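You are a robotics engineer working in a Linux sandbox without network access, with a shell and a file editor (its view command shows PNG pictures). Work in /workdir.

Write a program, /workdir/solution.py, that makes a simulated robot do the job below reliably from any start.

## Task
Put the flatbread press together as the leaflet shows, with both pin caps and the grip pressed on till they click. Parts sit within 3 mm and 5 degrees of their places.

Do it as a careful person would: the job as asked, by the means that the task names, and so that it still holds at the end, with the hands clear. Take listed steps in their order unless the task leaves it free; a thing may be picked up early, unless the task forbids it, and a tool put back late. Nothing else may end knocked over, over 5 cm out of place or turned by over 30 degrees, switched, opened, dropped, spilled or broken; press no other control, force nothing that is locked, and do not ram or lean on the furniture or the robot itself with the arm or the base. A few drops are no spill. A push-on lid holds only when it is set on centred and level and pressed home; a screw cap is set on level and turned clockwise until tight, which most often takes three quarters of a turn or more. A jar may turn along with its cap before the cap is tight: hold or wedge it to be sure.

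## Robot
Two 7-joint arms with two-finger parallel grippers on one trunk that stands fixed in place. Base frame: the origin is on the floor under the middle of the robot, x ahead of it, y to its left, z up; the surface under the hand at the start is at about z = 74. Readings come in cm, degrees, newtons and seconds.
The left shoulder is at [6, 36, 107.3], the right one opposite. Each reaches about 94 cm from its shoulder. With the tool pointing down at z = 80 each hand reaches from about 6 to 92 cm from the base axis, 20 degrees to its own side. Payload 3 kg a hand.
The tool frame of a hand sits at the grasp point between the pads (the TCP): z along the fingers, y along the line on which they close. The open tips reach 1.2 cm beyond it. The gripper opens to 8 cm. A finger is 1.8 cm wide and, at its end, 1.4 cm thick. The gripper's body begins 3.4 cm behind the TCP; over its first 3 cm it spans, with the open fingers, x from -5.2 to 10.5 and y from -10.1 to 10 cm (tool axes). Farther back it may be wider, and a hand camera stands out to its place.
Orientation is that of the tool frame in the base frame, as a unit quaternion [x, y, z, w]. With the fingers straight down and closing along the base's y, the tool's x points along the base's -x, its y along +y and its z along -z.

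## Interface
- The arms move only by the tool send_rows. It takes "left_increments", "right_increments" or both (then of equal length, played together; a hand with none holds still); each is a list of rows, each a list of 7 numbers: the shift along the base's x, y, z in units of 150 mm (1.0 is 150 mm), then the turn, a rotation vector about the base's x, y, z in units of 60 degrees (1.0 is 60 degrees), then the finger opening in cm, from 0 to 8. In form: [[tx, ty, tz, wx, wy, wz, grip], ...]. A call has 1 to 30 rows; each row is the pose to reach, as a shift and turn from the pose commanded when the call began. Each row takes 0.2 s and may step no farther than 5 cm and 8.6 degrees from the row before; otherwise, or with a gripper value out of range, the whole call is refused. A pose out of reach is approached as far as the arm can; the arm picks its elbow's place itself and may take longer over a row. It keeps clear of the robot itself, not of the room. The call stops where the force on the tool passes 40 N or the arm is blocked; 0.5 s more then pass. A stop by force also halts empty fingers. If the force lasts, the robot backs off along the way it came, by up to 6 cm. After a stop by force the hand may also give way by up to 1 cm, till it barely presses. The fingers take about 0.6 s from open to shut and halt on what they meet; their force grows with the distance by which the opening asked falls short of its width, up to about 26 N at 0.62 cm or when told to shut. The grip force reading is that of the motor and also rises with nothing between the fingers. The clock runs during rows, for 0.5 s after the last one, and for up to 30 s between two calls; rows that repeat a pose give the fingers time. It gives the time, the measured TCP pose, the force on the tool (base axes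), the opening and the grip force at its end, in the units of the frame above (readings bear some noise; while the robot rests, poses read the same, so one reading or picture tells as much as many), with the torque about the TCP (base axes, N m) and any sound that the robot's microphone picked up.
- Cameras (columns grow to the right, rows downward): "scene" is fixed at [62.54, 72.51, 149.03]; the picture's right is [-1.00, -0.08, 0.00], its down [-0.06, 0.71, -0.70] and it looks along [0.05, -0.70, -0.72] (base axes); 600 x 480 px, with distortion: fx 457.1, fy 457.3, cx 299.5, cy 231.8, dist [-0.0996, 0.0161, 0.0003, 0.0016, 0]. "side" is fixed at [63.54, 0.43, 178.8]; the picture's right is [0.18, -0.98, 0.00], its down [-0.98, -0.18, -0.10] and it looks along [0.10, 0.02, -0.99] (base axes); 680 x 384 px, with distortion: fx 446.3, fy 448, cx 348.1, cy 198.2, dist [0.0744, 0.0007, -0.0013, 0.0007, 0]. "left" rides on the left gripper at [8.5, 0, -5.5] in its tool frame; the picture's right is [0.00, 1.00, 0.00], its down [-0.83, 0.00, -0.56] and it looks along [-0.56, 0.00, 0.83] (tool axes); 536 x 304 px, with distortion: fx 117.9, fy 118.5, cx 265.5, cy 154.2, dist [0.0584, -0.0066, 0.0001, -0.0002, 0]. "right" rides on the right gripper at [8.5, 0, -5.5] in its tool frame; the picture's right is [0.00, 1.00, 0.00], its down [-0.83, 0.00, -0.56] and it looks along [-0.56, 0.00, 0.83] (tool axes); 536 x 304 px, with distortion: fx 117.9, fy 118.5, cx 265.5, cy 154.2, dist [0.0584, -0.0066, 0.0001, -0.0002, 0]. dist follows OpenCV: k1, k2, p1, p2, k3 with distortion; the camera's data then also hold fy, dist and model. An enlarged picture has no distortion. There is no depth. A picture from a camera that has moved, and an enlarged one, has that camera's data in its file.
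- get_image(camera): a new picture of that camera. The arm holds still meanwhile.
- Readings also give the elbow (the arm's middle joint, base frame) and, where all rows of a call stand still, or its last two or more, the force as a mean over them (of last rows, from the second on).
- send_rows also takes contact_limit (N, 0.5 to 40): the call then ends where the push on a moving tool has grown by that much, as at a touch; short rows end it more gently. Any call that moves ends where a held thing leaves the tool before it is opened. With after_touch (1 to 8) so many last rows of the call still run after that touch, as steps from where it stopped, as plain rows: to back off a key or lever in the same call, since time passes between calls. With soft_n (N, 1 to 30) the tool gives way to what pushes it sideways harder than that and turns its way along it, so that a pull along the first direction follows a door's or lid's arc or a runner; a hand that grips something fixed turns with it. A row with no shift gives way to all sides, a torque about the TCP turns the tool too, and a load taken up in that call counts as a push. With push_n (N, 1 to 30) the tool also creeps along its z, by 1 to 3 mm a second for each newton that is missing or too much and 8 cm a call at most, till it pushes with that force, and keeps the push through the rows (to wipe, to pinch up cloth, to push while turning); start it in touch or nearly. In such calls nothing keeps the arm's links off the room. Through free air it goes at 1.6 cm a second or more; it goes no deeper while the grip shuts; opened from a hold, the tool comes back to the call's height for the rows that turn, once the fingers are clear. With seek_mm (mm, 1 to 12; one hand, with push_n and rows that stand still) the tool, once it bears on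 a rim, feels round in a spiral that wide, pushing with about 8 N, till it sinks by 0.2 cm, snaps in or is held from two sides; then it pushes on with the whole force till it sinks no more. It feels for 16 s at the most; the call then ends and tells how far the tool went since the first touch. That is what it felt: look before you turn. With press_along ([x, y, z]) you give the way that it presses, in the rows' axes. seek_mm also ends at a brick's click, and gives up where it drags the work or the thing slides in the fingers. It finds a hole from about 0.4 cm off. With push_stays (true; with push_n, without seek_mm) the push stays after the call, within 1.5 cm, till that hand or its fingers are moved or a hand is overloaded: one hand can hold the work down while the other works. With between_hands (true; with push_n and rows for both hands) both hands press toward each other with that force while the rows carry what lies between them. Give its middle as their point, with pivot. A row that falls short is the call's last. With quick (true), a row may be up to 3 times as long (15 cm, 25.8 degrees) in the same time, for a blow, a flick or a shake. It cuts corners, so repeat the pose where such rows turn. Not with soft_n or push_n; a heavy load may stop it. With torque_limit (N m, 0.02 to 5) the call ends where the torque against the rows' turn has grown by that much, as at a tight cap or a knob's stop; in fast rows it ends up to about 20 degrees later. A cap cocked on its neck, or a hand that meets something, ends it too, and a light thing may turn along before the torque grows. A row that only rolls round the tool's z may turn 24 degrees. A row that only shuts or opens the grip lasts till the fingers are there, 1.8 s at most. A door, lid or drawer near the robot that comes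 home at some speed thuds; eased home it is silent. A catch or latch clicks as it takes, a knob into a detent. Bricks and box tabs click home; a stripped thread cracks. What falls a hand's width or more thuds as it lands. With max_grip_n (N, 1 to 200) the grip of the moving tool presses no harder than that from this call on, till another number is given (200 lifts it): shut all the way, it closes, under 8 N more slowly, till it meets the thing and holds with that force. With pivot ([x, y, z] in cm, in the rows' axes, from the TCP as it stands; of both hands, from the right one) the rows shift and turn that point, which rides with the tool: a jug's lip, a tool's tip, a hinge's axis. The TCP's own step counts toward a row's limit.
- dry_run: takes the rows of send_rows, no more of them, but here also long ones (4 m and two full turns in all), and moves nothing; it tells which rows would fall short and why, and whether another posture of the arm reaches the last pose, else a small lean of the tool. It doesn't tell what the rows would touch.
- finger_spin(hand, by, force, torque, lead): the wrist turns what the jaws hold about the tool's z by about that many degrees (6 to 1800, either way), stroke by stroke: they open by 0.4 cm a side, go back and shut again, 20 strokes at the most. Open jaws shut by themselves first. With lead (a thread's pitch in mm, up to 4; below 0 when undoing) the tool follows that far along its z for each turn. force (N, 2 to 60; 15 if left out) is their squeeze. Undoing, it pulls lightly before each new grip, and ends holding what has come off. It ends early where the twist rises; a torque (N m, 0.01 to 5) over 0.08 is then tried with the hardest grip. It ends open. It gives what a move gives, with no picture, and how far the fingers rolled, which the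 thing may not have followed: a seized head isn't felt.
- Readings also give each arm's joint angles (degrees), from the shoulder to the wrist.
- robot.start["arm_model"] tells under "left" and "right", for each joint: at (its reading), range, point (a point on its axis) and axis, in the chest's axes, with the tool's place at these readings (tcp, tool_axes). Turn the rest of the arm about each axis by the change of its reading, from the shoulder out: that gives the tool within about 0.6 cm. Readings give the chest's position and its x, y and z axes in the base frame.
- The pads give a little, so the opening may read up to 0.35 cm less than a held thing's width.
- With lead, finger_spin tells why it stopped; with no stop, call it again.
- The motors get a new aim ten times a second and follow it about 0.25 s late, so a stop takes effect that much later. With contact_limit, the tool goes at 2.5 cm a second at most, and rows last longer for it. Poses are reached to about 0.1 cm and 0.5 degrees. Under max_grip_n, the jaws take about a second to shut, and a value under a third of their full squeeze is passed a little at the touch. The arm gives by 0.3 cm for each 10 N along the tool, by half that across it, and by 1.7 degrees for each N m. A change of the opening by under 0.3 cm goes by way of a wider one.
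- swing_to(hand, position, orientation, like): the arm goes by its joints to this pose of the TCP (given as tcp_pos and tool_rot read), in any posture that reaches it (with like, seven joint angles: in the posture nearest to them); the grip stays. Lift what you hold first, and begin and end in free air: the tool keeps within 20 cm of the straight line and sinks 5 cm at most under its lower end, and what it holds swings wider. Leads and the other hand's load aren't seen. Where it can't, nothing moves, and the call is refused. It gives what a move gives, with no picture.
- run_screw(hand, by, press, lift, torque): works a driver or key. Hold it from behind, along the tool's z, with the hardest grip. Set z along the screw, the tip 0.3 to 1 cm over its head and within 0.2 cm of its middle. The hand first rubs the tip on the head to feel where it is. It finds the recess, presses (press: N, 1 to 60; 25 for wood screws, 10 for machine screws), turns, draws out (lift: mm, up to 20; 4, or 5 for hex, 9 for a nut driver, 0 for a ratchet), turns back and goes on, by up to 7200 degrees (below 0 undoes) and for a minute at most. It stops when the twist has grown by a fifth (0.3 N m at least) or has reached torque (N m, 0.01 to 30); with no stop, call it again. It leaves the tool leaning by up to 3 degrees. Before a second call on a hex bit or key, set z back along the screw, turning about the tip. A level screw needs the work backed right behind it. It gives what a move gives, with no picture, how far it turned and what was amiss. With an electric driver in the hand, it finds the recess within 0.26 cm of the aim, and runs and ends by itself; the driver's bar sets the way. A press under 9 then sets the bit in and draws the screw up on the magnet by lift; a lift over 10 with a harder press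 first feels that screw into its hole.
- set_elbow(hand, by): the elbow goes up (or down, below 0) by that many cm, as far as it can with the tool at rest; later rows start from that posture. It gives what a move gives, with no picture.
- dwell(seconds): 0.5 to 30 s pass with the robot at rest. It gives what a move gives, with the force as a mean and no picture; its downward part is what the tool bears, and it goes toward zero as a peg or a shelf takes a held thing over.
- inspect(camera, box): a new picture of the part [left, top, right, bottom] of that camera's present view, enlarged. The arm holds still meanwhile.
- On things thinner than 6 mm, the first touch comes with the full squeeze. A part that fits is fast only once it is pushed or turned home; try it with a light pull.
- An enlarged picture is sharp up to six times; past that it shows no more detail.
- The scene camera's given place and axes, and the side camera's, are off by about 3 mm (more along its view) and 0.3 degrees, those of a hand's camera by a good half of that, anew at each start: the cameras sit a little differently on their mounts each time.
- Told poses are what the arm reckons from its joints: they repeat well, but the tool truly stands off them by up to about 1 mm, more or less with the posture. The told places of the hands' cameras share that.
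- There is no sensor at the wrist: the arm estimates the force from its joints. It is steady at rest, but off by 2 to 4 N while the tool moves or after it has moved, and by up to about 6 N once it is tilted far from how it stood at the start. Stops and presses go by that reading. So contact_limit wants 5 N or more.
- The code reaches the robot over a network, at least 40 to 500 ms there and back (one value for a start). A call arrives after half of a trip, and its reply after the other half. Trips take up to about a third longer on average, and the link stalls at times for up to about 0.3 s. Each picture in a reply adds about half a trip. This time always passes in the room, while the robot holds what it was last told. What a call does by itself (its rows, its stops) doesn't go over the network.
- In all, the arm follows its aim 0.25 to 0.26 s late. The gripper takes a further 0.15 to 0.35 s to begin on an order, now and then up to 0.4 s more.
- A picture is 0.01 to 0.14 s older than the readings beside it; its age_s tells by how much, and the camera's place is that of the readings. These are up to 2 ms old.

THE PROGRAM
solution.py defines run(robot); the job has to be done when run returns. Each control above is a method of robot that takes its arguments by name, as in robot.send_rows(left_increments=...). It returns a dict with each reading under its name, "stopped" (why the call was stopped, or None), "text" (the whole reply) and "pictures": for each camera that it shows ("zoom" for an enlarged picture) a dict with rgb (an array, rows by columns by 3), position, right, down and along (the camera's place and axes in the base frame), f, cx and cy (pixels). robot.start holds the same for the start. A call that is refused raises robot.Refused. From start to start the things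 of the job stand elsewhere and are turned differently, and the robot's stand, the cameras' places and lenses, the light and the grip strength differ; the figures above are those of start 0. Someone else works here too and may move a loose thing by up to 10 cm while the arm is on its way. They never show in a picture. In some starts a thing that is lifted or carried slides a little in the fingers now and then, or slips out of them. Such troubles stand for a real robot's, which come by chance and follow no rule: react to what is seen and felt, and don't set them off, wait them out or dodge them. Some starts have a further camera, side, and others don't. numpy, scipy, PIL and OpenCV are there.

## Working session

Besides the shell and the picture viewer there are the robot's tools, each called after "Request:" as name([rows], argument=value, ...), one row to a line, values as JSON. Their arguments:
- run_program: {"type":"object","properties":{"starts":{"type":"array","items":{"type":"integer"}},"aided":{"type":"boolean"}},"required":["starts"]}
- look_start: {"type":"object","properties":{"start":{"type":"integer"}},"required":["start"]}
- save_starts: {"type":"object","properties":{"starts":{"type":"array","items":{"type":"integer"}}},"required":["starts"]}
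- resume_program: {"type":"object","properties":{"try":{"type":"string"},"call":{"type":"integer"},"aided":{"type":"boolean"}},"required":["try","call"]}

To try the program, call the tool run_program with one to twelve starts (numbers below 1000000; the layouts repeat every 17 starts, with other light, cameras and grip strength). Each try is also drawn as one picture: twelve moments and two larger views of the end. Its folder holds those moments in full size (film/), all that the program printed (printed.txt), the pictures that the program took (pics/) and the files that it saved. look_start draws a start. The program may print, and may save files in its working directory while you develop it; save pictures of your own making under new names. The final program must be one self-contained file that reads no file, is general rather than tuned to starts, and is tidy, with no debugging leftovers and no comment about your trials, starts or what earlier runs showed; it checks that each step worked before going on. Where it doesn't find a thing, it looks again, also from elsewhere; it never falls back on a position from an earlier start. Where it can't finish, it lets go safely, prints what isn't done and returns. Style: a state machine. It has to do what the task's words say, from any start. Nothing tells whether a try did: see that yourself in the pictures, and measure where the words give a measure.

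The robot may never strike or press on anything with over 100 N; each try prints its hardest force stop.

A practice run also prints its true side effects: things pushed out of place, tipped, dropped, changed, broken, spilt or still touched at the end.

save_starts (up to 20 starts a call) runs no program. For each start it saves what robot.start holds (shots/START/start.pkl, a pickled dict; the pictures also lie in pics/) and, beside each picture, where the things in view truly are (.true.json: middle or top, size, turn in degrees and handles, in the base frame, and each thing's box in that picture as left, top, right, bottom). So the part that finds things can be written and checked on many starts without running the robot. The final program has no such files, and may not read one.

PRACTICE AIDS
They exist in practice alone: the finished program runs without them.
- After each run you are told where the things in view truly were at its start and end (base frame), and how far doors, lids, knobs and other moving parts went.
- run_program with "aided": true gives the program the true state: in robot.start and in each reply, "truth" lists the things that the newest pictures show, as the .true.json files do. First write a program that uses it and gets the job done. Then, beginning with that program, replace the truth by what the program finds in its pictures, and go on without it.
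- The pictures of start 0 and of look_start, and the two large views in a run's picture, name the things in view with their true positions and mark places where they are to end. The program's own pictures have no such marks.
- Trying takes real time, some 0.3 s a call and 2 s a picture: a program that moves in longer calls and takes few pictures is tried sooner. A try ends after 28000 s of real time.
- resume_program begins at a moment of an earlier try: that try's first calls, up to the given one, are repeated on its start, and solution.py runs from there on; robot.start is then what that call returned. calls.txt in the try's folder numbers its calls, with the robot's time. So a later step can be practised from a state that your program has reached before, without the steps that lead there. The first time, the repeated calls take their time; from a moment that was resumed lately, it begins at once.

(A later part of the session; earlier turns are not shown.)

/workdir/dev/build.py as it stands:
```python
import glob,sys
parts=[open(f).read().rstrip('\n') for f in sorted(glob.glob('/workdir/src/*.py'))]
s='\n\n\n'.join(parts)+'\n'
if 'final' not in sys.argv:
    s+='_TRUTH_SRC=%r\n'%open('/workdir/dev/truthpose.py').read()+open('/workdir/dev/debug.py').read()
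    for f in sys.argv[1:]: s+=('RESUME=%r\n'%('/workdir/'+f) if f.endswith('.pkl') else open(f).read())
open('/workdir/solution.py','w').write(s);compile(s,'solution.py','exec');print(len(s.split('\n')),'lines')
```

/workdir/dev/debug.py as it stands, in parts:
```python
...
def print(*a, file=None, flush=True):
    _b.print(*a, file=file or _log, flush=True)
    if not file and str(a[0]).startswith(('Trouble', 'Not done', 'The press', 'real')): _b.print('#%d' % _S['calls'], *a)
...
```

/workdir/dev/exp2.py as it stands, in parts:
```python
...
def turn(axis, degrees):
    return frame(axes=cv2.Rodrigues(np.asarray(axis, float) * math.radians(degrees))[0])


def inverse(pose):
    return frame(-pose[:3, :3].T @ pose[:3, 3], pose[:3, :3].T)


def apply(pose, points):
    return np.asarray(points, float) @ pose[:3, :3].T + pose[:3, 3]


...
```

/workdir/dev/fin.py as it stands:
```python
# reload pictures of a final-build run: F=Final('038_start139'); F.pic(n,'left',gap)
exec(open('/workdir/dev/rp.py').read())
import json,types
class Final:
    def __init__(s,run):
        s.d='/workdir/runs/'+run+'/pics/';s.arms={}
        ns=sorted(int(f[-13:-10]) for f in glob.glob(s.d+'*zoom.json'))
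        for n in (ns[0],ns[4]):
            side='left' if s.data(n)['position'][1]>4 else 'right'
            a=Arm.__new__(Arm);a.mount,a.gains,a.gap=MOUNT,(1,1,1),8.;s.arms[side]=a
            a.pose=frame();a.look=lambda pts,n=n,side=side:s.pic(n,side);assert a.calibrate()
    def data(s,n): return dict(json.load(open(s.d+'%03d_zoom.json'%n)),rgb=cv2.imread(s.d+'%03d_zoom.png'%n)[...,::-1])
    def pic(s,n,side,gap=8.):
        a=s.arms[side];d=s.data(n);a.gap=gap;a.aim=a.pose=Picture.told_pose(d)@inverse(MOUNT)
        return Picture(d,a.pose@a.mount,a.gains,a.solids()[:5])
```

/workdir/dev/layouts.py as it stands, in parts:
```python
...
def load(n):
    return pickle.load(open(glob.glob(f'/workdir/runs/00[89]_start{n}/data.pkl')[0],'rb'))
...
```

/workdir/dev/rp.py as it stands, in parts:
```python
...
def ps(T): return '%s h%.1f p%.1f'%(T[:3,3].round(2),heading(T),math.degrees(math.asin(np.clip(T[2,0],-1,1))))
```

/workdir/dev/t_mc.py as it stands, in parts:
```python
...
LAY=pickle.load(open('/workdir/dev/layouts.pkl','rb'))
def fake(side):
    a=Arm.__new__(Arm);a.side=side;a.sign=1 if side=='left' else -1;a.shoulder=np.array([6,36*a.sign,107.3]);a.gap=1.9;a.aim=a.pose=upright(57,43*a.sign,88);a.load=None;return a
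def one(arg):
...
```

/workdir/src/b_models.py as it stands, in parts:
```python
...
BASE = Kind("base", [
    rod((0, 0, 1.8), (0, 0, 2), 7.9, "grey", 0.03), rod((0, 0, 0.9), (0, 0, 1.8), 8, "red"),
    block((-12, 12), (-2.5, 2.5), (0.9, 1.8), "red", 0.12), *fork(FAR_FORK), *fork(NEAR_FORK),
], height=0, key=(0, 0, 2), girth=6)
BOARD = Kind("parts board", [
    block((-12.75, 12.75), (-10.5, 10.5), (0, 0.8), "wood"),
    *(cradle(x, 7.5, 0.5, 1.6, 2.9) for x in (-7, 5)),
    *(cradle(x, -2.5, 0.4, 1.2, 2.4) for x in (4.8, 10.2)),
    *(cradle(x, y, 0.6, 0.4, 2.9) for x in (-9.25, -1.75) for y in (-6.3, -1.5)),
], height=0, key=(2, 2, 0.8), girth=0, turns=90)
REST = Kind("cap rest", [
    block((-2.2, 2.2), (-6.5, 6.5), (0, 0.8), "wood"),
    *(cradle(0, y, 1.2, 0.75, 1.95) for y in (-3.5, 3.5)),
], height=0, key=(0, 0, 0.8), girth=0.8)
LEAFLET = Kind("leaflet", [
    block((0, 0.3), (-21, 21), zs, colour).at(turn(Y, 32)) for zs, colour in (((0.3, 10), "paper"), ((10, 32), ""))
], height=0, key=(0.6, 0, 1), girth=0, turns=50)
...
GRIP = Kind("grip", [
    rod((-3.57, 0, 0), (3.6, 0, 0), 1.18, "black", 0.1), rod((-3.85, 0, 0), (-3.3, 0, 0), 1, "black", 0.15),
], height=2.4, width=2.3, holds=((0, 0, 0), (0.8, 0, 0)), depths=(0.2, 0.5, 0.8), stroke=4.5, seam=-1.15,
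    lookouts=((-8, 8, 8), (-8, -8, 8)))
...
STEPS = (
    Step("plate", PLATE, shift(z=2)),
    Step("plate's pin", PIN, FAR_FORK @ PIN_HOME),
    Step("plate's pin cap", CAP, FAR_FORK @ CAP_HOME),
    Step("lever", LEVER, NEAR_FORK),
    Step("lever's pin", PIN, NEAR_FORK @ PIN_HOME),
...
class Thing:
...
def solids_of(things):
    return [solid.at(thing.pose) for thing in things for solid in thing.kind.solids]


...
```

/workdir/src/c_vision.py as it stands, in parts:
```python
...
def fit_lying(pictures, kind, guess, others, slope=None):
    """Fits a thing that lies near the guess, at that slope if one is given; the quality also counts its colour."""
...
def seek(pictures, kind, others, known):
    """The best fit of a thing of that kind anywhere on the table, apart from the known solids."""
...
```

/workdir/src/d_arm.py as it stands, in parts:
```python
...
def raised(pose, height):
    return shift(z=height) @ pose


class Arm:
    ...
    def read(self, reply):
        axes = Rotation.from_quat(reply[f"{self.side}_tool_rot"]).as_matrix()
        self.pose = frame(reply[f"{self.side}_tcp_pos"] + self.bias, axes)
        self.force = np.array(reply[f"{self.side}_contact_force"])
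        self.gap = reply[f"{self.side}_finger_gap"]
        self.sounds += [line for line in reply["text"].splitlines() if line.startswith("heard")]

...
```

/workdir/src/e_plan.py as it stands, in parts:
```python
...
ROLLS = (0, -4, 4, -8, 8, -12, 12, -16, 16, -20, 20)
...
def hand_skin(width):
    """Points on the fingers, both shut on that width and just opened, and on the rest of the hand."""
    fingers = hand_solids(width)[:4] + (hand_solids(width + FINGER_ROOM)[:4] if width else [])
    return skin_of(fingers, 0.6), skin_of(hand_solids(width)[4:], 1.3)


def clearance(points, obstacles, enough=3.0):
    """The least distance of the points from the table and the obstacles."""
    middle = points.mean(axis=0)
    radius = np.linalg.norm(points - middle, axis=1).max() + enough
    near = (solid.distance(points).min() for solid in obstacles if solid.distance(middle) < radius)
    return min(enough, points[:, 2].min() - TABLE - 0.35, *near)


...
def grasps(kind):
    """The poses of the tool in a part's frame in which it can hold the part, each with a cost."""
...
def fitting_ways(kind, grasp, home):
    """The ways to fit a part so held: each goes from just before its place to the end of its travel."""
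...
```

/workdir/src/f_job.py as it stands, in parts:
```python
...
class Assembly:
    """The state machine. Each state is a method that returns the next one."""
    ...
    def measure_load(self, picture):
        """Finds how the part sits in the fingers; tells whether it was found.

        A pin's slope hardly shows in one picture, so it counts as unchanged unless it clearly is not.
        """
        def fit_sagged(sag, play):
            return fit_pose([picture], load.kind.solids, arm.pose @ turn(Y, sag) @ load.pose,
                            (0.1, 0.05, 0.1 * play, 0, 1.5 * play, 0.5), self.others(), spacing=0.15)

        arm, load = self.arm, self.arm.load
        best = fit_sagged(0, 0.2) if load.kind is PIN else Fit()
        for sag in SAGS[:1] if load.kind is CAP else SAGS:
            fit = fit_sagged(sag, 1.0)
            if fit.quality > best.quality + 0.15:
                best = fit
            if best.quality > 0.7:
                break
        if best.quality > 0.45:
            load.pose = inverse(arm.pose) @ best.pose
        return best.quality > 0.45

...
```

View /tmp/o.png

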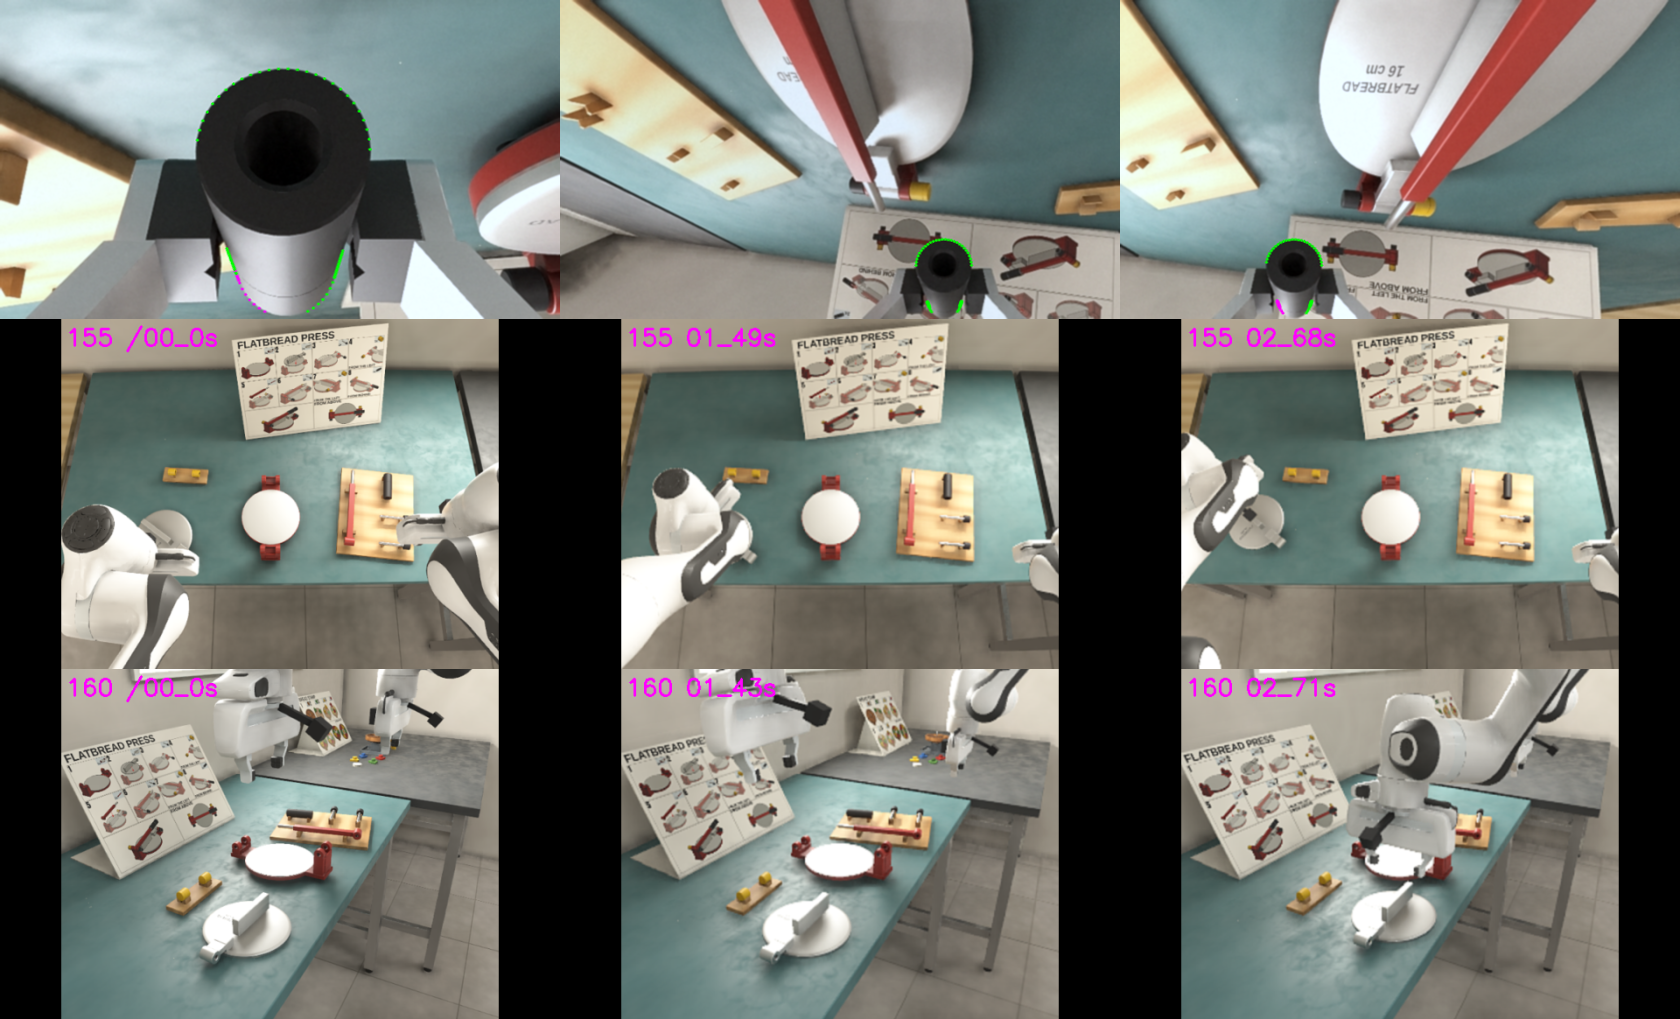

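```bash
cd /workdir && python3 - <<'E'
s=open('src/f_job.py').read()
old="""            if fit.quality > best.quality + 0.15:
                best = fit
"""
new="""            if fit.quality > best.quality + 0.15 and fit.quality * fit.seen > best.quality * best.seen:
                best = fit
"""
assert s.count(old)==1
open('src/f_job.py','w').write(s.replace(old,new))
E
awk '{print $1,$NF}' /tmp/mc.txt | sed 's/[0-9]\+\([<>]\|$\)/\1/g' | sort -n | uniq -c | tr '\n' ';'
cat > /tmp/g158.py <<'E'
exec(open('/workdir/dev/t_mc.py').read().split("def one(")[0]); exec(open('/workdir/dev/fin.py').read().split('\n',2)[2])
things=[Thing(k,raised(T,-.1)) for k,T in map(true_pose,LAY[5])]
base=[t for t in things if t.kind is BASE][0];fitted=[Thing(s.kind,base.pose@s.home) for s in STEPS[:6]]
obs=solids_of([base,*fitted]+[t for t in things if t.kind in (LEAFLET,BOARD,REST)]);home=base.pose@STEPS[6].home
F=Final('039_start158')
for side,ns,n in (('right',(264,266),272),('left',(280,282),288),('left',(296,298),304)):
    a=F.arms[side];P=[F.pic(i,side) for i in ns];g=fit_lying(P,GRIP,seek(P,GRIP,[],[]).pose,[],slope=0).pose
    if g[0,0]>0: g=g@turn(Z,180)
    p=F.pic(n,side,2.3);est=inverse(g)@raised(a.pose,-3.5)
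    gr=min((G for _,G in grasps(GRIP)),key=lambda G:abs(G[0,3]-est[0,3])+abs(G[2,3]-est[2,3])+10*abs(G[0,2]-est[0,2])+abs(G[0,0]-est[0,0]))
    a.load=Thing(GRIP,inverse(gr));print(side,n,ps(gr),Assembly.measure_load(types.SimpleNamespace(arm=a,others=lambda:[]),p),ps(inverse(a.load.pose)))
    A=fake(side)
    for name,G in (('plan',gr),('held',inverse(a.load.pose))):
        print(' ',name,[(r,'s%.1f f%.2f b%.2f'%(max(map(A.strain,w.poses)),*(min(clearance(apply(q,pts),obs) for q in w.poses) for pts in hand_skin(GRIP.width)))) for r,w in sorted(zip(ROLLS,fitting_ways(GRIP,G,home)),key=lambda e:e[0]) if max(map(A.strain,w.poses))<99])
E
sed -i '1s/^/ps=lambda T:"%s h%.1f p%.1f"%(T[:3,3].round(2),heading(T),math.degrees(math.asin(T[2,0])))\n/' /tmp/g158.py; python3 /tmp/g158.py
```

```text
     12 0 r>l;     12 1 r>l;     12 2 r>l;      1 3 r<l;     11 3 r>l;     12 4 r>l;     12 5 r;     12 6 r>l;      8 7 r;      4 7 r>l;      9 8 r;      3 8 r>l;     12 9 r;     12 10 r>l;     12 11 r;      9 12 r;      3 12 r>l;     10 13 r;      2 13 r>l;     11 14 r;      1 14 r>l;      9 15 r;      3 15 r>l;     12 16 r;right 272 [ 0.  -0.   0.5] h-0.0 p-0.0 True [-0.07 -0.    0.54] h-0.1 p0.2
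  plan []
  held []
left 288 [ 0.27 -0.    0.75] h-0.0 p-20.0 True [0.12 0.01 0.79] h0.1 p-19.6
  plan [(16, 's2.7 f0.46 b1.34'), (20, 's2.1 f0.26 b1.30')]
  held [(20, 's2.6 f0.30 b1.41')]
left 304 [ 1.07 -0.    0.75] h-0.0 p-20.0 True [0.99 0.   0.66] h0.1 p-19.1
  plan [(8, 's2.3 f0.65 b1.40'), (12, 's1.7 f0.65 b1.38'), (16, 's1.5 f0.51 b1.34'), (20, 's1.5 f0.32 b1.30')]
  held [(12, 's2.1 f0.63 b1.45'), (16, 's1.7 f0.45 b1.41'), (20, 's1.6 f0.26 b1.37')]
```

```bash
cd /workdir && python3 dev/t_load2.py 022 027 029 031 037 | tail -2; python3 dev/build.py final && awk 'length>120' solution.py | wc -l; cp solution.py bak/final_040.py; cp -r src bak/src_040; diff solution.py bak/final_035.py
```

```text
head 60 rms [0.108 0.103] max [0.339 0.312]
tip 7 rms [0.251 0.089] max [0.308 0.156]
1529 lines
0
349c349
<     """A white-balanced picture, dimmed if overexposed, its camera, and what is known to stand in its way."""
---
>     """A white-balanced picture, its camera, and what is known to stand in its way."""
353d352
<         self.rgb /= max(1.0, np.median(self.rgb[::8, ::8]) / 212)
881,882c880
<     slews, rolls, leans = range(-60, 1, 5), range(-10, 11, 5), range(-45, -24, 5)
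<     for slew, roll, lean, spin in itertools.product(slews, rolls, leans, (0, 180)):
---
>     for slew, roll, lean, spin in itertools.product((0, -30, -55), (0, -10, 10), (-25, -35, -45), (0, 180)):
1094,1101c1092
<         """Finds how the part sits in the fingers; tells whether it was found.
< 
<         A pin's slope hardly shows in one picture, so it counts as unchanged unless it clearly is not.
<         """
<         def fit_sagged(sag, play):
<             return fit_pose([picture], load.kind.solids, arm.pose @ turn(Y, sag) @ load.pose,
<                             (0.1, 0.05, 0.1 * play, 0, 1.5 * play, 0.5), self.others(), spacing=0.15)
< 
---
>         """Finds how the part sits in the fingers; tells whether it was found."""
1103c1094
<         best = fit_sagged(0, 0.2) if load.kind is PIN else Fit()
---
>         best = Fit()
1105,1106c1096,1098
<             fit = fit_sagged(sag, 1.0)
<             if fit.quality > best.quality + 0.15 and fit.quality * fit.seen > best.quality * best.seen:
---
>             fit = fit_pose([picture], load.kind.solids, arm.pose @ turn(Y, sag) @ load.pose,
>                            (0.1, 0.05, 0.1, 0, 1.5, 0.5), self.others(), spacing=0.15)
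>             if fit.quality > best.quality + 0.15:
1115,1122c1107,1108
<         """Measures the base; with more play if much of it is in view and yet it fits poorly."""
<         def fit_with(share):
<             return fit_pose(pictures, BASE.solids, self.base.pose, share * np.array((0.5, 0.5, 0, 0, 0, 2)),
<                             self.others(self.base), 0.3 + 0.6 * share, 0.15)
< 
<         fit = fit_with(play)
<         if fit.quality < 0.7 and fit.seen > 100:
<             fit = best_fit([fit, fit_with(play + 0.45)])
---
>         spread = play * np.array((0.5, 0.5, 0, 0, 0, 2))
>         fit = fit_pose(pictures, BASE.solids, self.base.pose, spread, self.others(self.base), 0.3 + 0.6 * play, 0.15)
```

Request:
run_program(starts=[165,166,167,168,169,170,171,172,173,174,175,176])

```text
start 165: the program ran to its end; ended at 440 s after 252 calls; force stops 0; side effects: none; picture: runs/040_start165/film.png
truly, at the start (base frame, cm): press plate middle [67.0, 26.0, 76.0], turned -158.0 degrees; press lever middle [79.0, -16.6, 77.0], turned -103.0 degrees; hinge pin middle [74.4, -27.9, 77.0], turned -109.0 degrees; hinge pin middle [67.1, -26.2, 77.0], turned -109.0 degrees; pin cap middle [84.6, 17.3, 76.6], turned 103.0 degrees; pin cap middle [83.1, 24.2, 76.6], turned 103.0 degrees; lever grip middle [83.9, -28.0, 77.0], turned -103.0 degrees; parts board middle [77.1, -23.9, 75.5], turned -103.0 degrees; press base middle [72.0, 3.5, 77.8], turned -90.0 degrees; cap rest middle [83.9, 20.8, 75.1], turned -77.0 degrees
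truly, at the end (base frame, cm): press plate middle [73.8, 3.5, 78.0], turned -90.0 degrees; press lever middle [71.5, 3.5, 80.6], turned -90.0 degrees; hinge pin middle [82.4, 3.3, 77.5], turned -180.0 degrees; hinge pin middle [61.6, 3.3, 80.5], turned -180.0 degrees; pin cap middle [61.6, 7.1, 80.5], turned 0.0 degrees; pin cap middle [82.4, 7.1, 77.5], turned -180.0 degrees; lever grip middle [82.0, 3.5, 80.6], turned -90.0 degrees; parts board middle [77.2, -23.9, 75.5], turned -103.0 degrees; cap rest middle [83.8, 20.7, 75.1], turned -77.0 degrees; press base middle [72.0, 3.5, 77.8], turned -90.0 degrees
The plate is in place.
The plate's pin is in place.
The plate's pin cap is in place.
The lever is in place.
The lever's pin is in place.
The lever's pin cap is in place.
The grip is in place.
The press is put together.

start 166: the program ran to its end; ended at 394 s after 248 calls; force stops 0; side effects: none; picture: runs/040_start166/film.png
truly, at the start (base frame, cm): press plate middle [68.4, 36.3, 76.0], turned 162.0 degrees; press lever middle [72.6, -16.9, 77.0], turned -69.0 degrees; hinge pin middle [75.0, -28.9, 77.0], turned -75.0 degrees; hinge pin middle [67.9, -31.5, 77.0], turned -75.0 degrees; pin cap middle [83.1, 22.6, 76.6], turned 83.0 degrees; pin cap middle [83.9, 29.6, 76.6], turned 83.0 degrees; lever grip middle [82.9, -23.7, 77.0], turned -69.0 degrees; parts board middle [75.0, -24.0, 75.5], turned -69.0 degrees; press base middle [72.0, 3.5, 77.8], turned -90.0 degrees
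truly, at the end (base frame, cm): press plate middle [73.8, 3.5, 78.0], turned -90.0 degrees; press lever middle [71.5, 3.5, 80.6], turned -90.0 degrees; hinge pin middle [82.4, 3.3, 77.5], turned -180.0 degrees; hinge pin middle [61.6, 3.3, 80.5], turned 180.0 degrees; pin cap middle [61.6, 7.1, 80.5], turned 0.0 degrees; pin cap middle [82.4, 7.1, 77.5], turned -180.0 degrees; lever grip middle [82.0, 3.6, 80.6], turned -90.0 degrees; parts board middle [75.0, -23.9, 75.5], turned -69.0 degrees; cap rest middle [83.4, 26.1, 75.1], turned -96.0 degrees; press base middle [72.0, 3.5, 77.8], turned -90.0 degrees
The plate is in place.
The plate's pin is in place.
The plate's pin cap is in place.
The lever is in place.
The lever's pin is in place.
The lever's pin cap is in place.
The grip is in place.
The press is put together.

start 167: the program ran to its end; ended at 432 s after 232 calls; force stops 0; side effects: none; picture: runs/040_start167/film.png
truly, at the start (base frame, cm): press plate middle [68.8, 33.4, 76.0], turned -170.0 degrees; press lever middle [75.2, -15.7, 77.0], turned -64.0 degrees; hinge pin middle [78.8, -27.4, 77.0], turned -69.0 degrees; hinge pin middle [72.0, -30.7, 77.0], turned -69.0 degrees; pin cap middle [83.4, 26.3, 76.6], turned 64.0 degrees; pin cap middle [86.5, 32.6, 76.6], turned 64.0 degrees; lever grip middle [86.2, -21.5, 77.0], turned -64.0 degrees; parts board middle [78.3, -22.6, 75.5], turned -64.0 degrees; press base middle [72.0, 3.5, 77.8], turned -90.0 degrees
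truly, at the end (base frame, cm): press plate middle [73.8, 3.6, 78.0], turned -90.0 degrees; press lever middle [71.5, 3.6, 80.6], turned -90.0 degrees; hinge pin middle [82.4, 3.4, 77.5], turned -2.0 degrees; hinge pin middle [61.6, 3.3, 80.6], turned -176.0 degrees; pin cap middle [82.4, 7.2, 77.5], turned -180.0 degrees; pin cap middle [61.6, 7.1, 80.6], turned -1.0 degrees; lever grip middle [82.0, 3.6, 80.6], turned -90.0 degrees; parts board middle [78.3, -22.5, 75.5], turned -64.0 degrees; cap rest middle [85.1, 29.4, 75.1], turned -116.0 degrees; press base middle [72.0, 3.5, 77.8], turned -90.0 degrees
The plate is in place.
The plate's pin is in place.
The plate's pin cap is in place.
The lever is in place.
The lever's pin is in place.
The lever's pin cap is in place.
The grip is in place.
The press is put together.

start 168: the program ran to its end; ended at 463 s after 227 calls; force stops 0; side effects: none; picture: runs/040_start168/film.png
truly, at the start (base frame, cm): press plate middle [64.0, 26.9, 76.0], turned 122.0 degrees; press lever middle [76.6, -19.5, 77.0], turned -98.0 degrees; hinge pin middle [73.1, -31.2, 77.0], turned -103.0 degrees; hinge pin middle [65.6, -30.2, 77.0], turned -103.0 degrees; pin cap middle [85.1, 25.3, 76.6], turned 72.0 degrees; pin cap middle [87.3, 32.0, 76.6], turned 72.0 degrees; lever grip middle [82.5, -30.4, 77.0], turned -98.0 degrees; parts board middle [75.4, -26.9, 75.5], turned -98.0 degrees; press base middle [72.0, 3.5, 77.8], turned -90.0 degrees
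truly, at the end (base frame, cm): press plate middle [73.7, 3.5, 78.0], turned -90.0 degrees; press lever middle [71.5, 3.6, 80.6], turned -90.0 degrees; hinge pin middle [82.4, 3.3, 77.5], turned 180.0 degrees; hinge pin middle [61.6, 3.4, 80.5], turned -180.0 degrees; pin cap middle [61.6, 7.2, 80.5], turned 0.0 degrees; pin cap middle [82.4, 7.1, 77.5], turned 180.0 degrees; lever grip middle [82.0, 3.6, 80.6], turned -90.0 degrees; parts board middle [75.4, -26.8, 75.5], turned -97.0 degrees; cap rest middle [86.4, 28.6, 75.1], turned -108.0 degrees; press base middle [72.0, 3.5, 77.8], turned -90.0 degrees
The plate is in place.
The plate's pin is in place.
The plate's pin cap is in place.
The lever is in place.
The lever's pin is in place.
The lever's pin cap is in place.
The grip is in place.
The press is put together.

start 169: the program ran to its end; ended at 349 s after 220 calls; force stops 0; side effects: none; picture: runs/040_start169/film.png
truly, at the start (base frame, cm): press plate middle [66.6, 19.5, 76.0], turned -93.0 degrees; press lever middle [75.8, -17.3, 77.0], turned -102.0 degrees; hinge pin middle [71.4, -28.7, 77.0], turned -107.0 degrees; hinge pin middle [64.0, -27.2, 77.0], turned -107.0 degrees; pin cap middle [85.0, 15.5, 76.6], turned 97.0 degrees; pin cap middle [84.1, 22.5, 76.6], turned 97.0 degrees; lever grip middle [80.9, -28.6, 77.0], turned -102.0 degrees; cap rest middle [84.5, 19.0, 75.1], turned -83.0 degrees; press base middle [72.0, -1.5, 77.8], turned -90.0 degrees; parts board middle [74.0, -24.6, 75.5], turned -102.0 degrees
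truly, at the end (base frame, cm): press plate middle [73.8, -1.5, 78.0], turned -90.0 degrees; press lever middle [71.5, -1.5, 80.6], turned -90.0 degrees; hinge pin middle [61.6, -1.7, 80.5], turned 0.0 degrees; hinge pin middle [82.4, -1.7, 77.5], turned 180.0 degrees; pin cap middle [82.4, 2.1, 77.5], turned 180.0 degrees; pin cap middle [61.6, 2.1, 80.5], turned 0.0 degrees; lever grip middle [82.0, -1.5, 80.6], turned -90.0 degrees; parts board middle [74.0, -24.7, 75.5], turned -102.0 degrees; cap rest middle [84.6, 19.0, 75.1], turned -83.0 degrees
The plate is in place.
The plate's pin is in place.
The plate's pin cap is in place.
The lever is in place.
The lever's pin is in place.
The lever's pin cap is in place.
The grip is in place.
The press is put together.

start 170: the program ran to its end; ended at 369 s after 235 calls; force stops 0; side effects: none; picture: runs/040_start170/film.png
truly, at the start (base frame, cm): press plate middle [68.3, 33.1, 76.0], turned -96.0 degrees; press lever middle [79.2, -12.2, 77.0], turned -117.0 degrees; hinge pin middle [71.9, -22.0, 77.0], turned -123.0 degrees; hinge pin middle [65.2, -18.5, 77.0], turned -123.0 degrees; pin cap middle [83.2, 23.8, 76.6], turned 89.0 degrees; pin cap middle [83.3, 30.8, 76.6], turned 89.0 degrees; lever grip middle [81.1, -24.4, 77.0], turned -117.0 degrees; parts board middle [75.5, -18.7, 75.5], turned -117.0 degrees; press base middle [72.0, 8.5, 77.8], turned -90.0 degrees; cap rest middle [83.3, 27.3, 75.1], turned -91.0 degrees
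truly, at the end (base frame, cm): press plate middle [73.8, 8.5, 78.0], turned -90.0 degrees; press lever middle [71.5, 8.5, 80.6], turned -90.0 degrees; hinge pin middle [61.6, 8.4, 80.5], turned -2.0 degrees; hinge pin middle [82.4, 8.3, 77.5], turned -180.0 degrees; pin cap middle [61.6, 12.2, 80.5], turned 0.0 degrees; pin cap middle [82.4, 12.1, 77.5], turned 0.0 degrees; lever grip middle [82.0, 8.5, 80.6], turned -90.0 degrees; cap rest middle [83.3, 27.3, 75.1], turned -91.0 degrees; parts board middle [75.6, -18.7, 75.5], turned -117.0 degrees; press base middle [72.0, 8.5, 77.8], turned -90.0 degrees
The plate is in place.
The plate's pin is in place.
The plate's pin cap is in place.
The lever is in place.
The lever's pin is in place.
The lever's pin cap is in place.
The grip is in place.
The press is put together.

start 171: the program ran to its end; ended at 411 s after 242 calls; force stops 0; side effects: none; picture: runs/040_start171/film.png
truly, at the start (base frame, cm): press plate middle [65.0, 30.5, 76.0], turned 161.0 degrees; press lever middle [74.1, -13.5, 77.0], turned -68.0 degrees; hinge pin middle [76.8, -25.4, 77.0], turned -74.0 degrees; hinge pin middle [69.8, -28.2, 77.0], turned -74.0 degrees; pin cap middle [84.3, 31.6, 76.6], turned 109.0 degrees; pin cap middle [82.0, 38.2, 76.6], turned 109.0 degrees; lever grip middle [84.6, -20.1, 77.0], turned -68.0 degrees; parts board middle [76.7, -20.5, 75.5], turned -68.0 degrees
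truly, at the end (base frame, cm): press plate middle [73.7, 8.6, 78.0], turned -90.0 degrees; press lever middle [71.5, 8.6, 80.6], turned -90.0 degrees; hinge pin middle [82.4, 8.3, 77.5], turned -180.0 degrees; hinge pin middle [61.6, 8.4, 80.5], turned -180.0 degrees; pin cap middle [61.6, 12.2, 80.5], turned 0.0 degrees; pin cap middle [82.4, 12.1, 77.5], turned 179.0 degrees; lever grip middle [82.0, 8.7, 80.6], turned -90.0 degrees; cap rest middle [83.2, 34.9, 75.1], turned -71.0 degrees; parts board middle [76.7, -20.6, 75.5], turned -68.0 degrees; press base middle [72.0, 8.5, 77.8], turned -90.0 degrees
The plate is in place.
The plate's pin is in place.
The plate's pin cap is in place.
The lever is in place.
The lever's pin is in place.
The lever's pin cap is in place.
The grip is in place.
The press is put together.

start 172: the program ran to its end; ended at 440 s after 233 calls; force stops 0; side effects: none; picture: runs/040_start172/film.png
truly, at the start (base frame, cm): press plate middle [65.5, 36.6, 76.0], turned 145.0 degrees; press lever middle [74.4, -13.6, 77.0], turned -97.0 degrees; hinge pin middle [71.0, -25.3, 77.0], turned -102.0 degrees; hinge pin middle [63.5, -24.4, 77.0], turned -102.0 degrees; pin cap middle [84.8, 30.0, 76.6], turned 86.0 degrees; pin cap middle [85.3, 36.9, 76.6], turned 86.0 degrees; lever grip middle [80.4, -24.4, 77.0], turned -97.0 degrees; parts board middle [73.3, -21.0, 75.5], turned -97.0 degrees; press base middle [72.0, 8.5, 77.8], turned -90.0 degrees; cap rest middle [85.0, 33.4, 75.1], turned -94.0 degrees
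truly, at the end (base frame, cm): press plate middle [73.7, 8.5, 78.0], turned -90.0 degrees; press lever middle [71.5, 8.5, 80.6], turned -90.0 degrees; hinge pin middle [61.6, 8.4, 80.5], turned 0.0 degrees; hinge pin middle [82.4, 8.3, 77.5], turned -180.0 degrees; pin cap middle [82.4, 12.1, 77.5], turned 175.0 degrees; pin cap middle [61.6, 12.2, 80.5], turned 0.0 degrees; lever grip middle [82.0, 8.6, 80.6], turned -90.0 degrees; parts board middle [73.3, -21.0, 75.5], turned -97.0 degrees; cap rest middle [84.9, 33.4, 75.1], turned -95.0 degrees; press base middle [72.0, 8.5, 77.8], turned -90.0 degrees
The plate is in place.
The plate's pin is in place.
The plate's pin cap is in place.
The lever is in place.
The lever's pin is in place.
The lever's pin cap is in place.
The grip is in place.
The press is put together.

start 173: the program ran to its end; ended at 385 s after 244 calls; force stops 0; side effects: none; picture: runs/040_start173/film.png
truly, at the start (base frame, cm): press plate middle [68.0, 37.7, 76.0], turned 103.0 degrees; press lever middle [71.6, -7.0, 77.0], turned -98.0 degrees; hinge pin middle [67.9, -18.6, 77.0], turned -104.0 degrees; hinge pin middle [60.5, -17.5, 77.0], turned -104.0 degrees; pin cap middle [85.5, 31.9, 76.6], turned 86.0 degrees; pin cap middle [85.9, 38.9, 76.6], turned 86.0 degrees; lever grip middle [77.4, -17.9, 77.0], turned -98.0 degrees; parts board middle [70.3, -14.4, 75.5], turned -98.0 degrees
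truly, at the end (base frame, cm): press plate middle [73.8, 13.6, 78.0], turned -90.0 degrees; press lever middle [71.5, 13.6, 80.6], turned -90.0 degrees; hinge pin middle [61.6, 13.4, 80.5], turned 0.0 degrees; hinge pin middle [82.4, 13.3, 77.5], turned -180.0 degrees; pin cap middle [82.4, 17.1, 77.5], turned 0.0 degrees; pin cap middle [61.6, 17.2, 80.5], turned 0.0 degrees; lever grip middle [82.0, 13.6, 80.6], turned -90.0 degrees; cap rest middle [85.7, 35.4, 75.1], turned -93.0 degrees; parts board middle [70.3, -14.4, 75.5], turned -98.0 degrees; press base middle [72.0, 13.5, 77.8], turned -90.0 degrees
The plate is in place.
The plate's pin is in place.
The plate's pin cap is in place.
The lever is in place.
The lever's pin is in place.
The lever's pin cap is in place.
The grip is in place.
The press is put together.

start 174: the program ran to its end; ended at 419 s after 243 calls; force stops 0; side effects: none; picture: runs/040_start174/film.png
truly, at the start (base frame, cm): press plate middle [69.1, 34.8, 76.0], turned -86.0 degrees; press lever middle [74.2, -7.4, 77.0], turned -93.0 degrees; hinge pin middle [71.6, -19.3, 77.0], turned -99.0 degrees; hinge pin middle [64.1, -18.9, 77.0], turned -99.0 degrees; pin cap middle [84.7, 25.5, 76.6], turned 89.0 degrees; pin cap middle [84.8, 32.5, 76.6], turned 89.0 degrees; lever grip middle [81.0, -17.8, 77.0], turned -93.0 degrees; parts board middle [73.6, -14.9, 75.5], turned -93.0 degrees; press base middle [72.0, 8.5, 77.8], turned -90.0 degrees
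truly, at the end (base frame, cm): press plate middle [73.7, 8.5, 78.0], turned -90.0 degrees; press lever middle [71.5, 8.5, 80.6], turned -90.0 degrees; hinge pin middle [61.6, 8.4, 80.5], turned 180.0 degrees; hinge pin middle [82.4, 8.4, 77.5], turned 180.0 degrees; pin cap middle [61.6, 12.2, 80.5], turned 0.0 degrees; pin cap middle [82.4, 12.2, 77.5], turned 1.0 degrees; lever grip middle [82.0, 8.5, 80.6], turned -90.0 degrees; cap rest middle [84.8, 29.0, 75.1], turned -90.0 degrees; parts board middle [73.6, -14.9, 75.5], turned -93.0 degrees; press base middle [72.0, 8.5, 77.8], turned -90.0 degrees
The plate is in place.
The plate's pin is in place.
The plate's pin cap is in place.
The lever is in place.
The lever's pin is in place.
The lever's pin cap is in place.
The grip is in place.
The press is put together.

start 175: the program ran to its end; ended at 412 s after 255 calls; force stops 0; side effects: none; picture: runs/040_start175/film.png
truly, at the start (base frame, cm): press plate middle [67.6, 27.2, 76.0], turned -138.0 degrees; press lever middle [69.2, -17.2, 77.0], turned -85.0 degrees; hinge pin middle [68.3, -29.4, 77.0], turned -90.0 degrees; hinge pin middle [60.8, -30.1, 77.0], turned -90.0 degrees; pin cap middle [84.1, 23.8, 76.6], turned 91.0 degrees; pin cap middle [84.0, 30.8, 76.6], turned 91.0 degrees; lever grip middle [77.3, -26.5, 77.0], turned -85.0 degrees; parts board middle [69.6, -24.7, 75.5], turned -85.0 degrees; press base middle [72.0, 3.5, 77.8], turned -90.0 degrees
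truly, at the end (base frame, cm): press plate middle [73.8, 3.5, 78.0], turned -90.0 degrees; press lever middle [71.5, 3.5, 80.6], turned -90.0 degrees; hinge pin middle [61.6, 3.3, 80.5], turned -180.0 degrees; hinge pin middle [82.4, 3.4, 77.5], turned -180.0 degrees; pin cap middle [61.6, 7.1, 80.5], turned 0.0 degrees; pin cap middle [82.4, 7.2, 77.5], turned 0.0 degrees; lever grip middle [82.0, 3.5, 80.6], turned -90.0 degrees; parts board middle [69.6, -24.6, 75.5], turned -85.0 degrees; cap rest middle [84.0, 27.3, 75.1], turned -89.0 degrees; press base middle [72.0, 3.5, 77.8], turned -90.0 degrees
The plate is in place.
The plate's pin is in place.
The plate's pin cap is in place.
The lever is in place.
The lever's pin is in place.
The lever's pin cap is in place.
The grip is in place.
The press is put together.

start 176: the program ran to its end; ended at 412 s after 238 calls; force stops 0; side effects: none; picture: runs/040_start176/film.png
truly, at the start (base frame, cm): press plate middle [66.5, 38.2, 76.0], turned -96.0 degrees; press lever middle [72.5, -7.0, 77.0], turned -93.0 degrees; hinge pin middle [69.9, -18.9, 77.0], turned -98.0 degrees; hinge pin middle [62.4, -18.5, 77.0], turned -98.0 degrees; pin cap middle [84.3, 30.7, 76.6], turned 97.0 degrees; pin cap middle [83.4, 37.6, 76.6], turned 97.0 degrees; lever grip middle [79.2, -17.4, 77.0], turned -93.0 degrees; parts board middle [71.9, -14.5, 75.5], turned -93.0 degrees; press base middle [72.0, 13.5, 77.8], turned -90.0 degrees; cap rest middle [83.9, 34.1, 75.1], turned -83.0 degrees
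truly, at the end (base frame, cm): press plate middle [73.8, 13.5, 78.0], turned -90.0 degrees; press lever middle [71.5, 13.5, 80.6], turned -90.0 degrees; hinge pin middle [61.6, 13.4, 80.5], turned -2.0 degrees; hinge pin middle [82.4, 13.3, 77.5], turned -2.0 degrees; pin cap middle [61.6, 17.2, 80.5], turned 0.0 degrees; pin cap middle [82.4, 17.1, 77.5], turned 0.0 degrees; lever grip middle [82.0, 13.5, 80.6], turned -90.0 degrees; cap rest middle [83.9, 34.1, 75.1], turned -83.0 degrees; press base middle [72.0, 13.5, 77.8], turned -90.0 degrees; parts board middle [71.9, -14.4, 75.5], turned -93.0 degrees
The plate is in place.
The plate's pin is in place.
The plate's pin cap is in place.
The lever is in place.
The lever's pin is in place.
The lever's pin cap is in place.
The grip is in place.
The press is put together.
```

```bash
cd /workdir && cmp solution.py bak/final_040.py && echo same && wc -l solution.py && ls runs | tail -15
```

```text
same
1528 solution.py
039_start162
039_start163
039_start164
040_start165
040_start166
040_start167
040_start168
040_start169
040_start170
040_start171
040_start172
040_start173
040_start174
040_start175
040_start176
```

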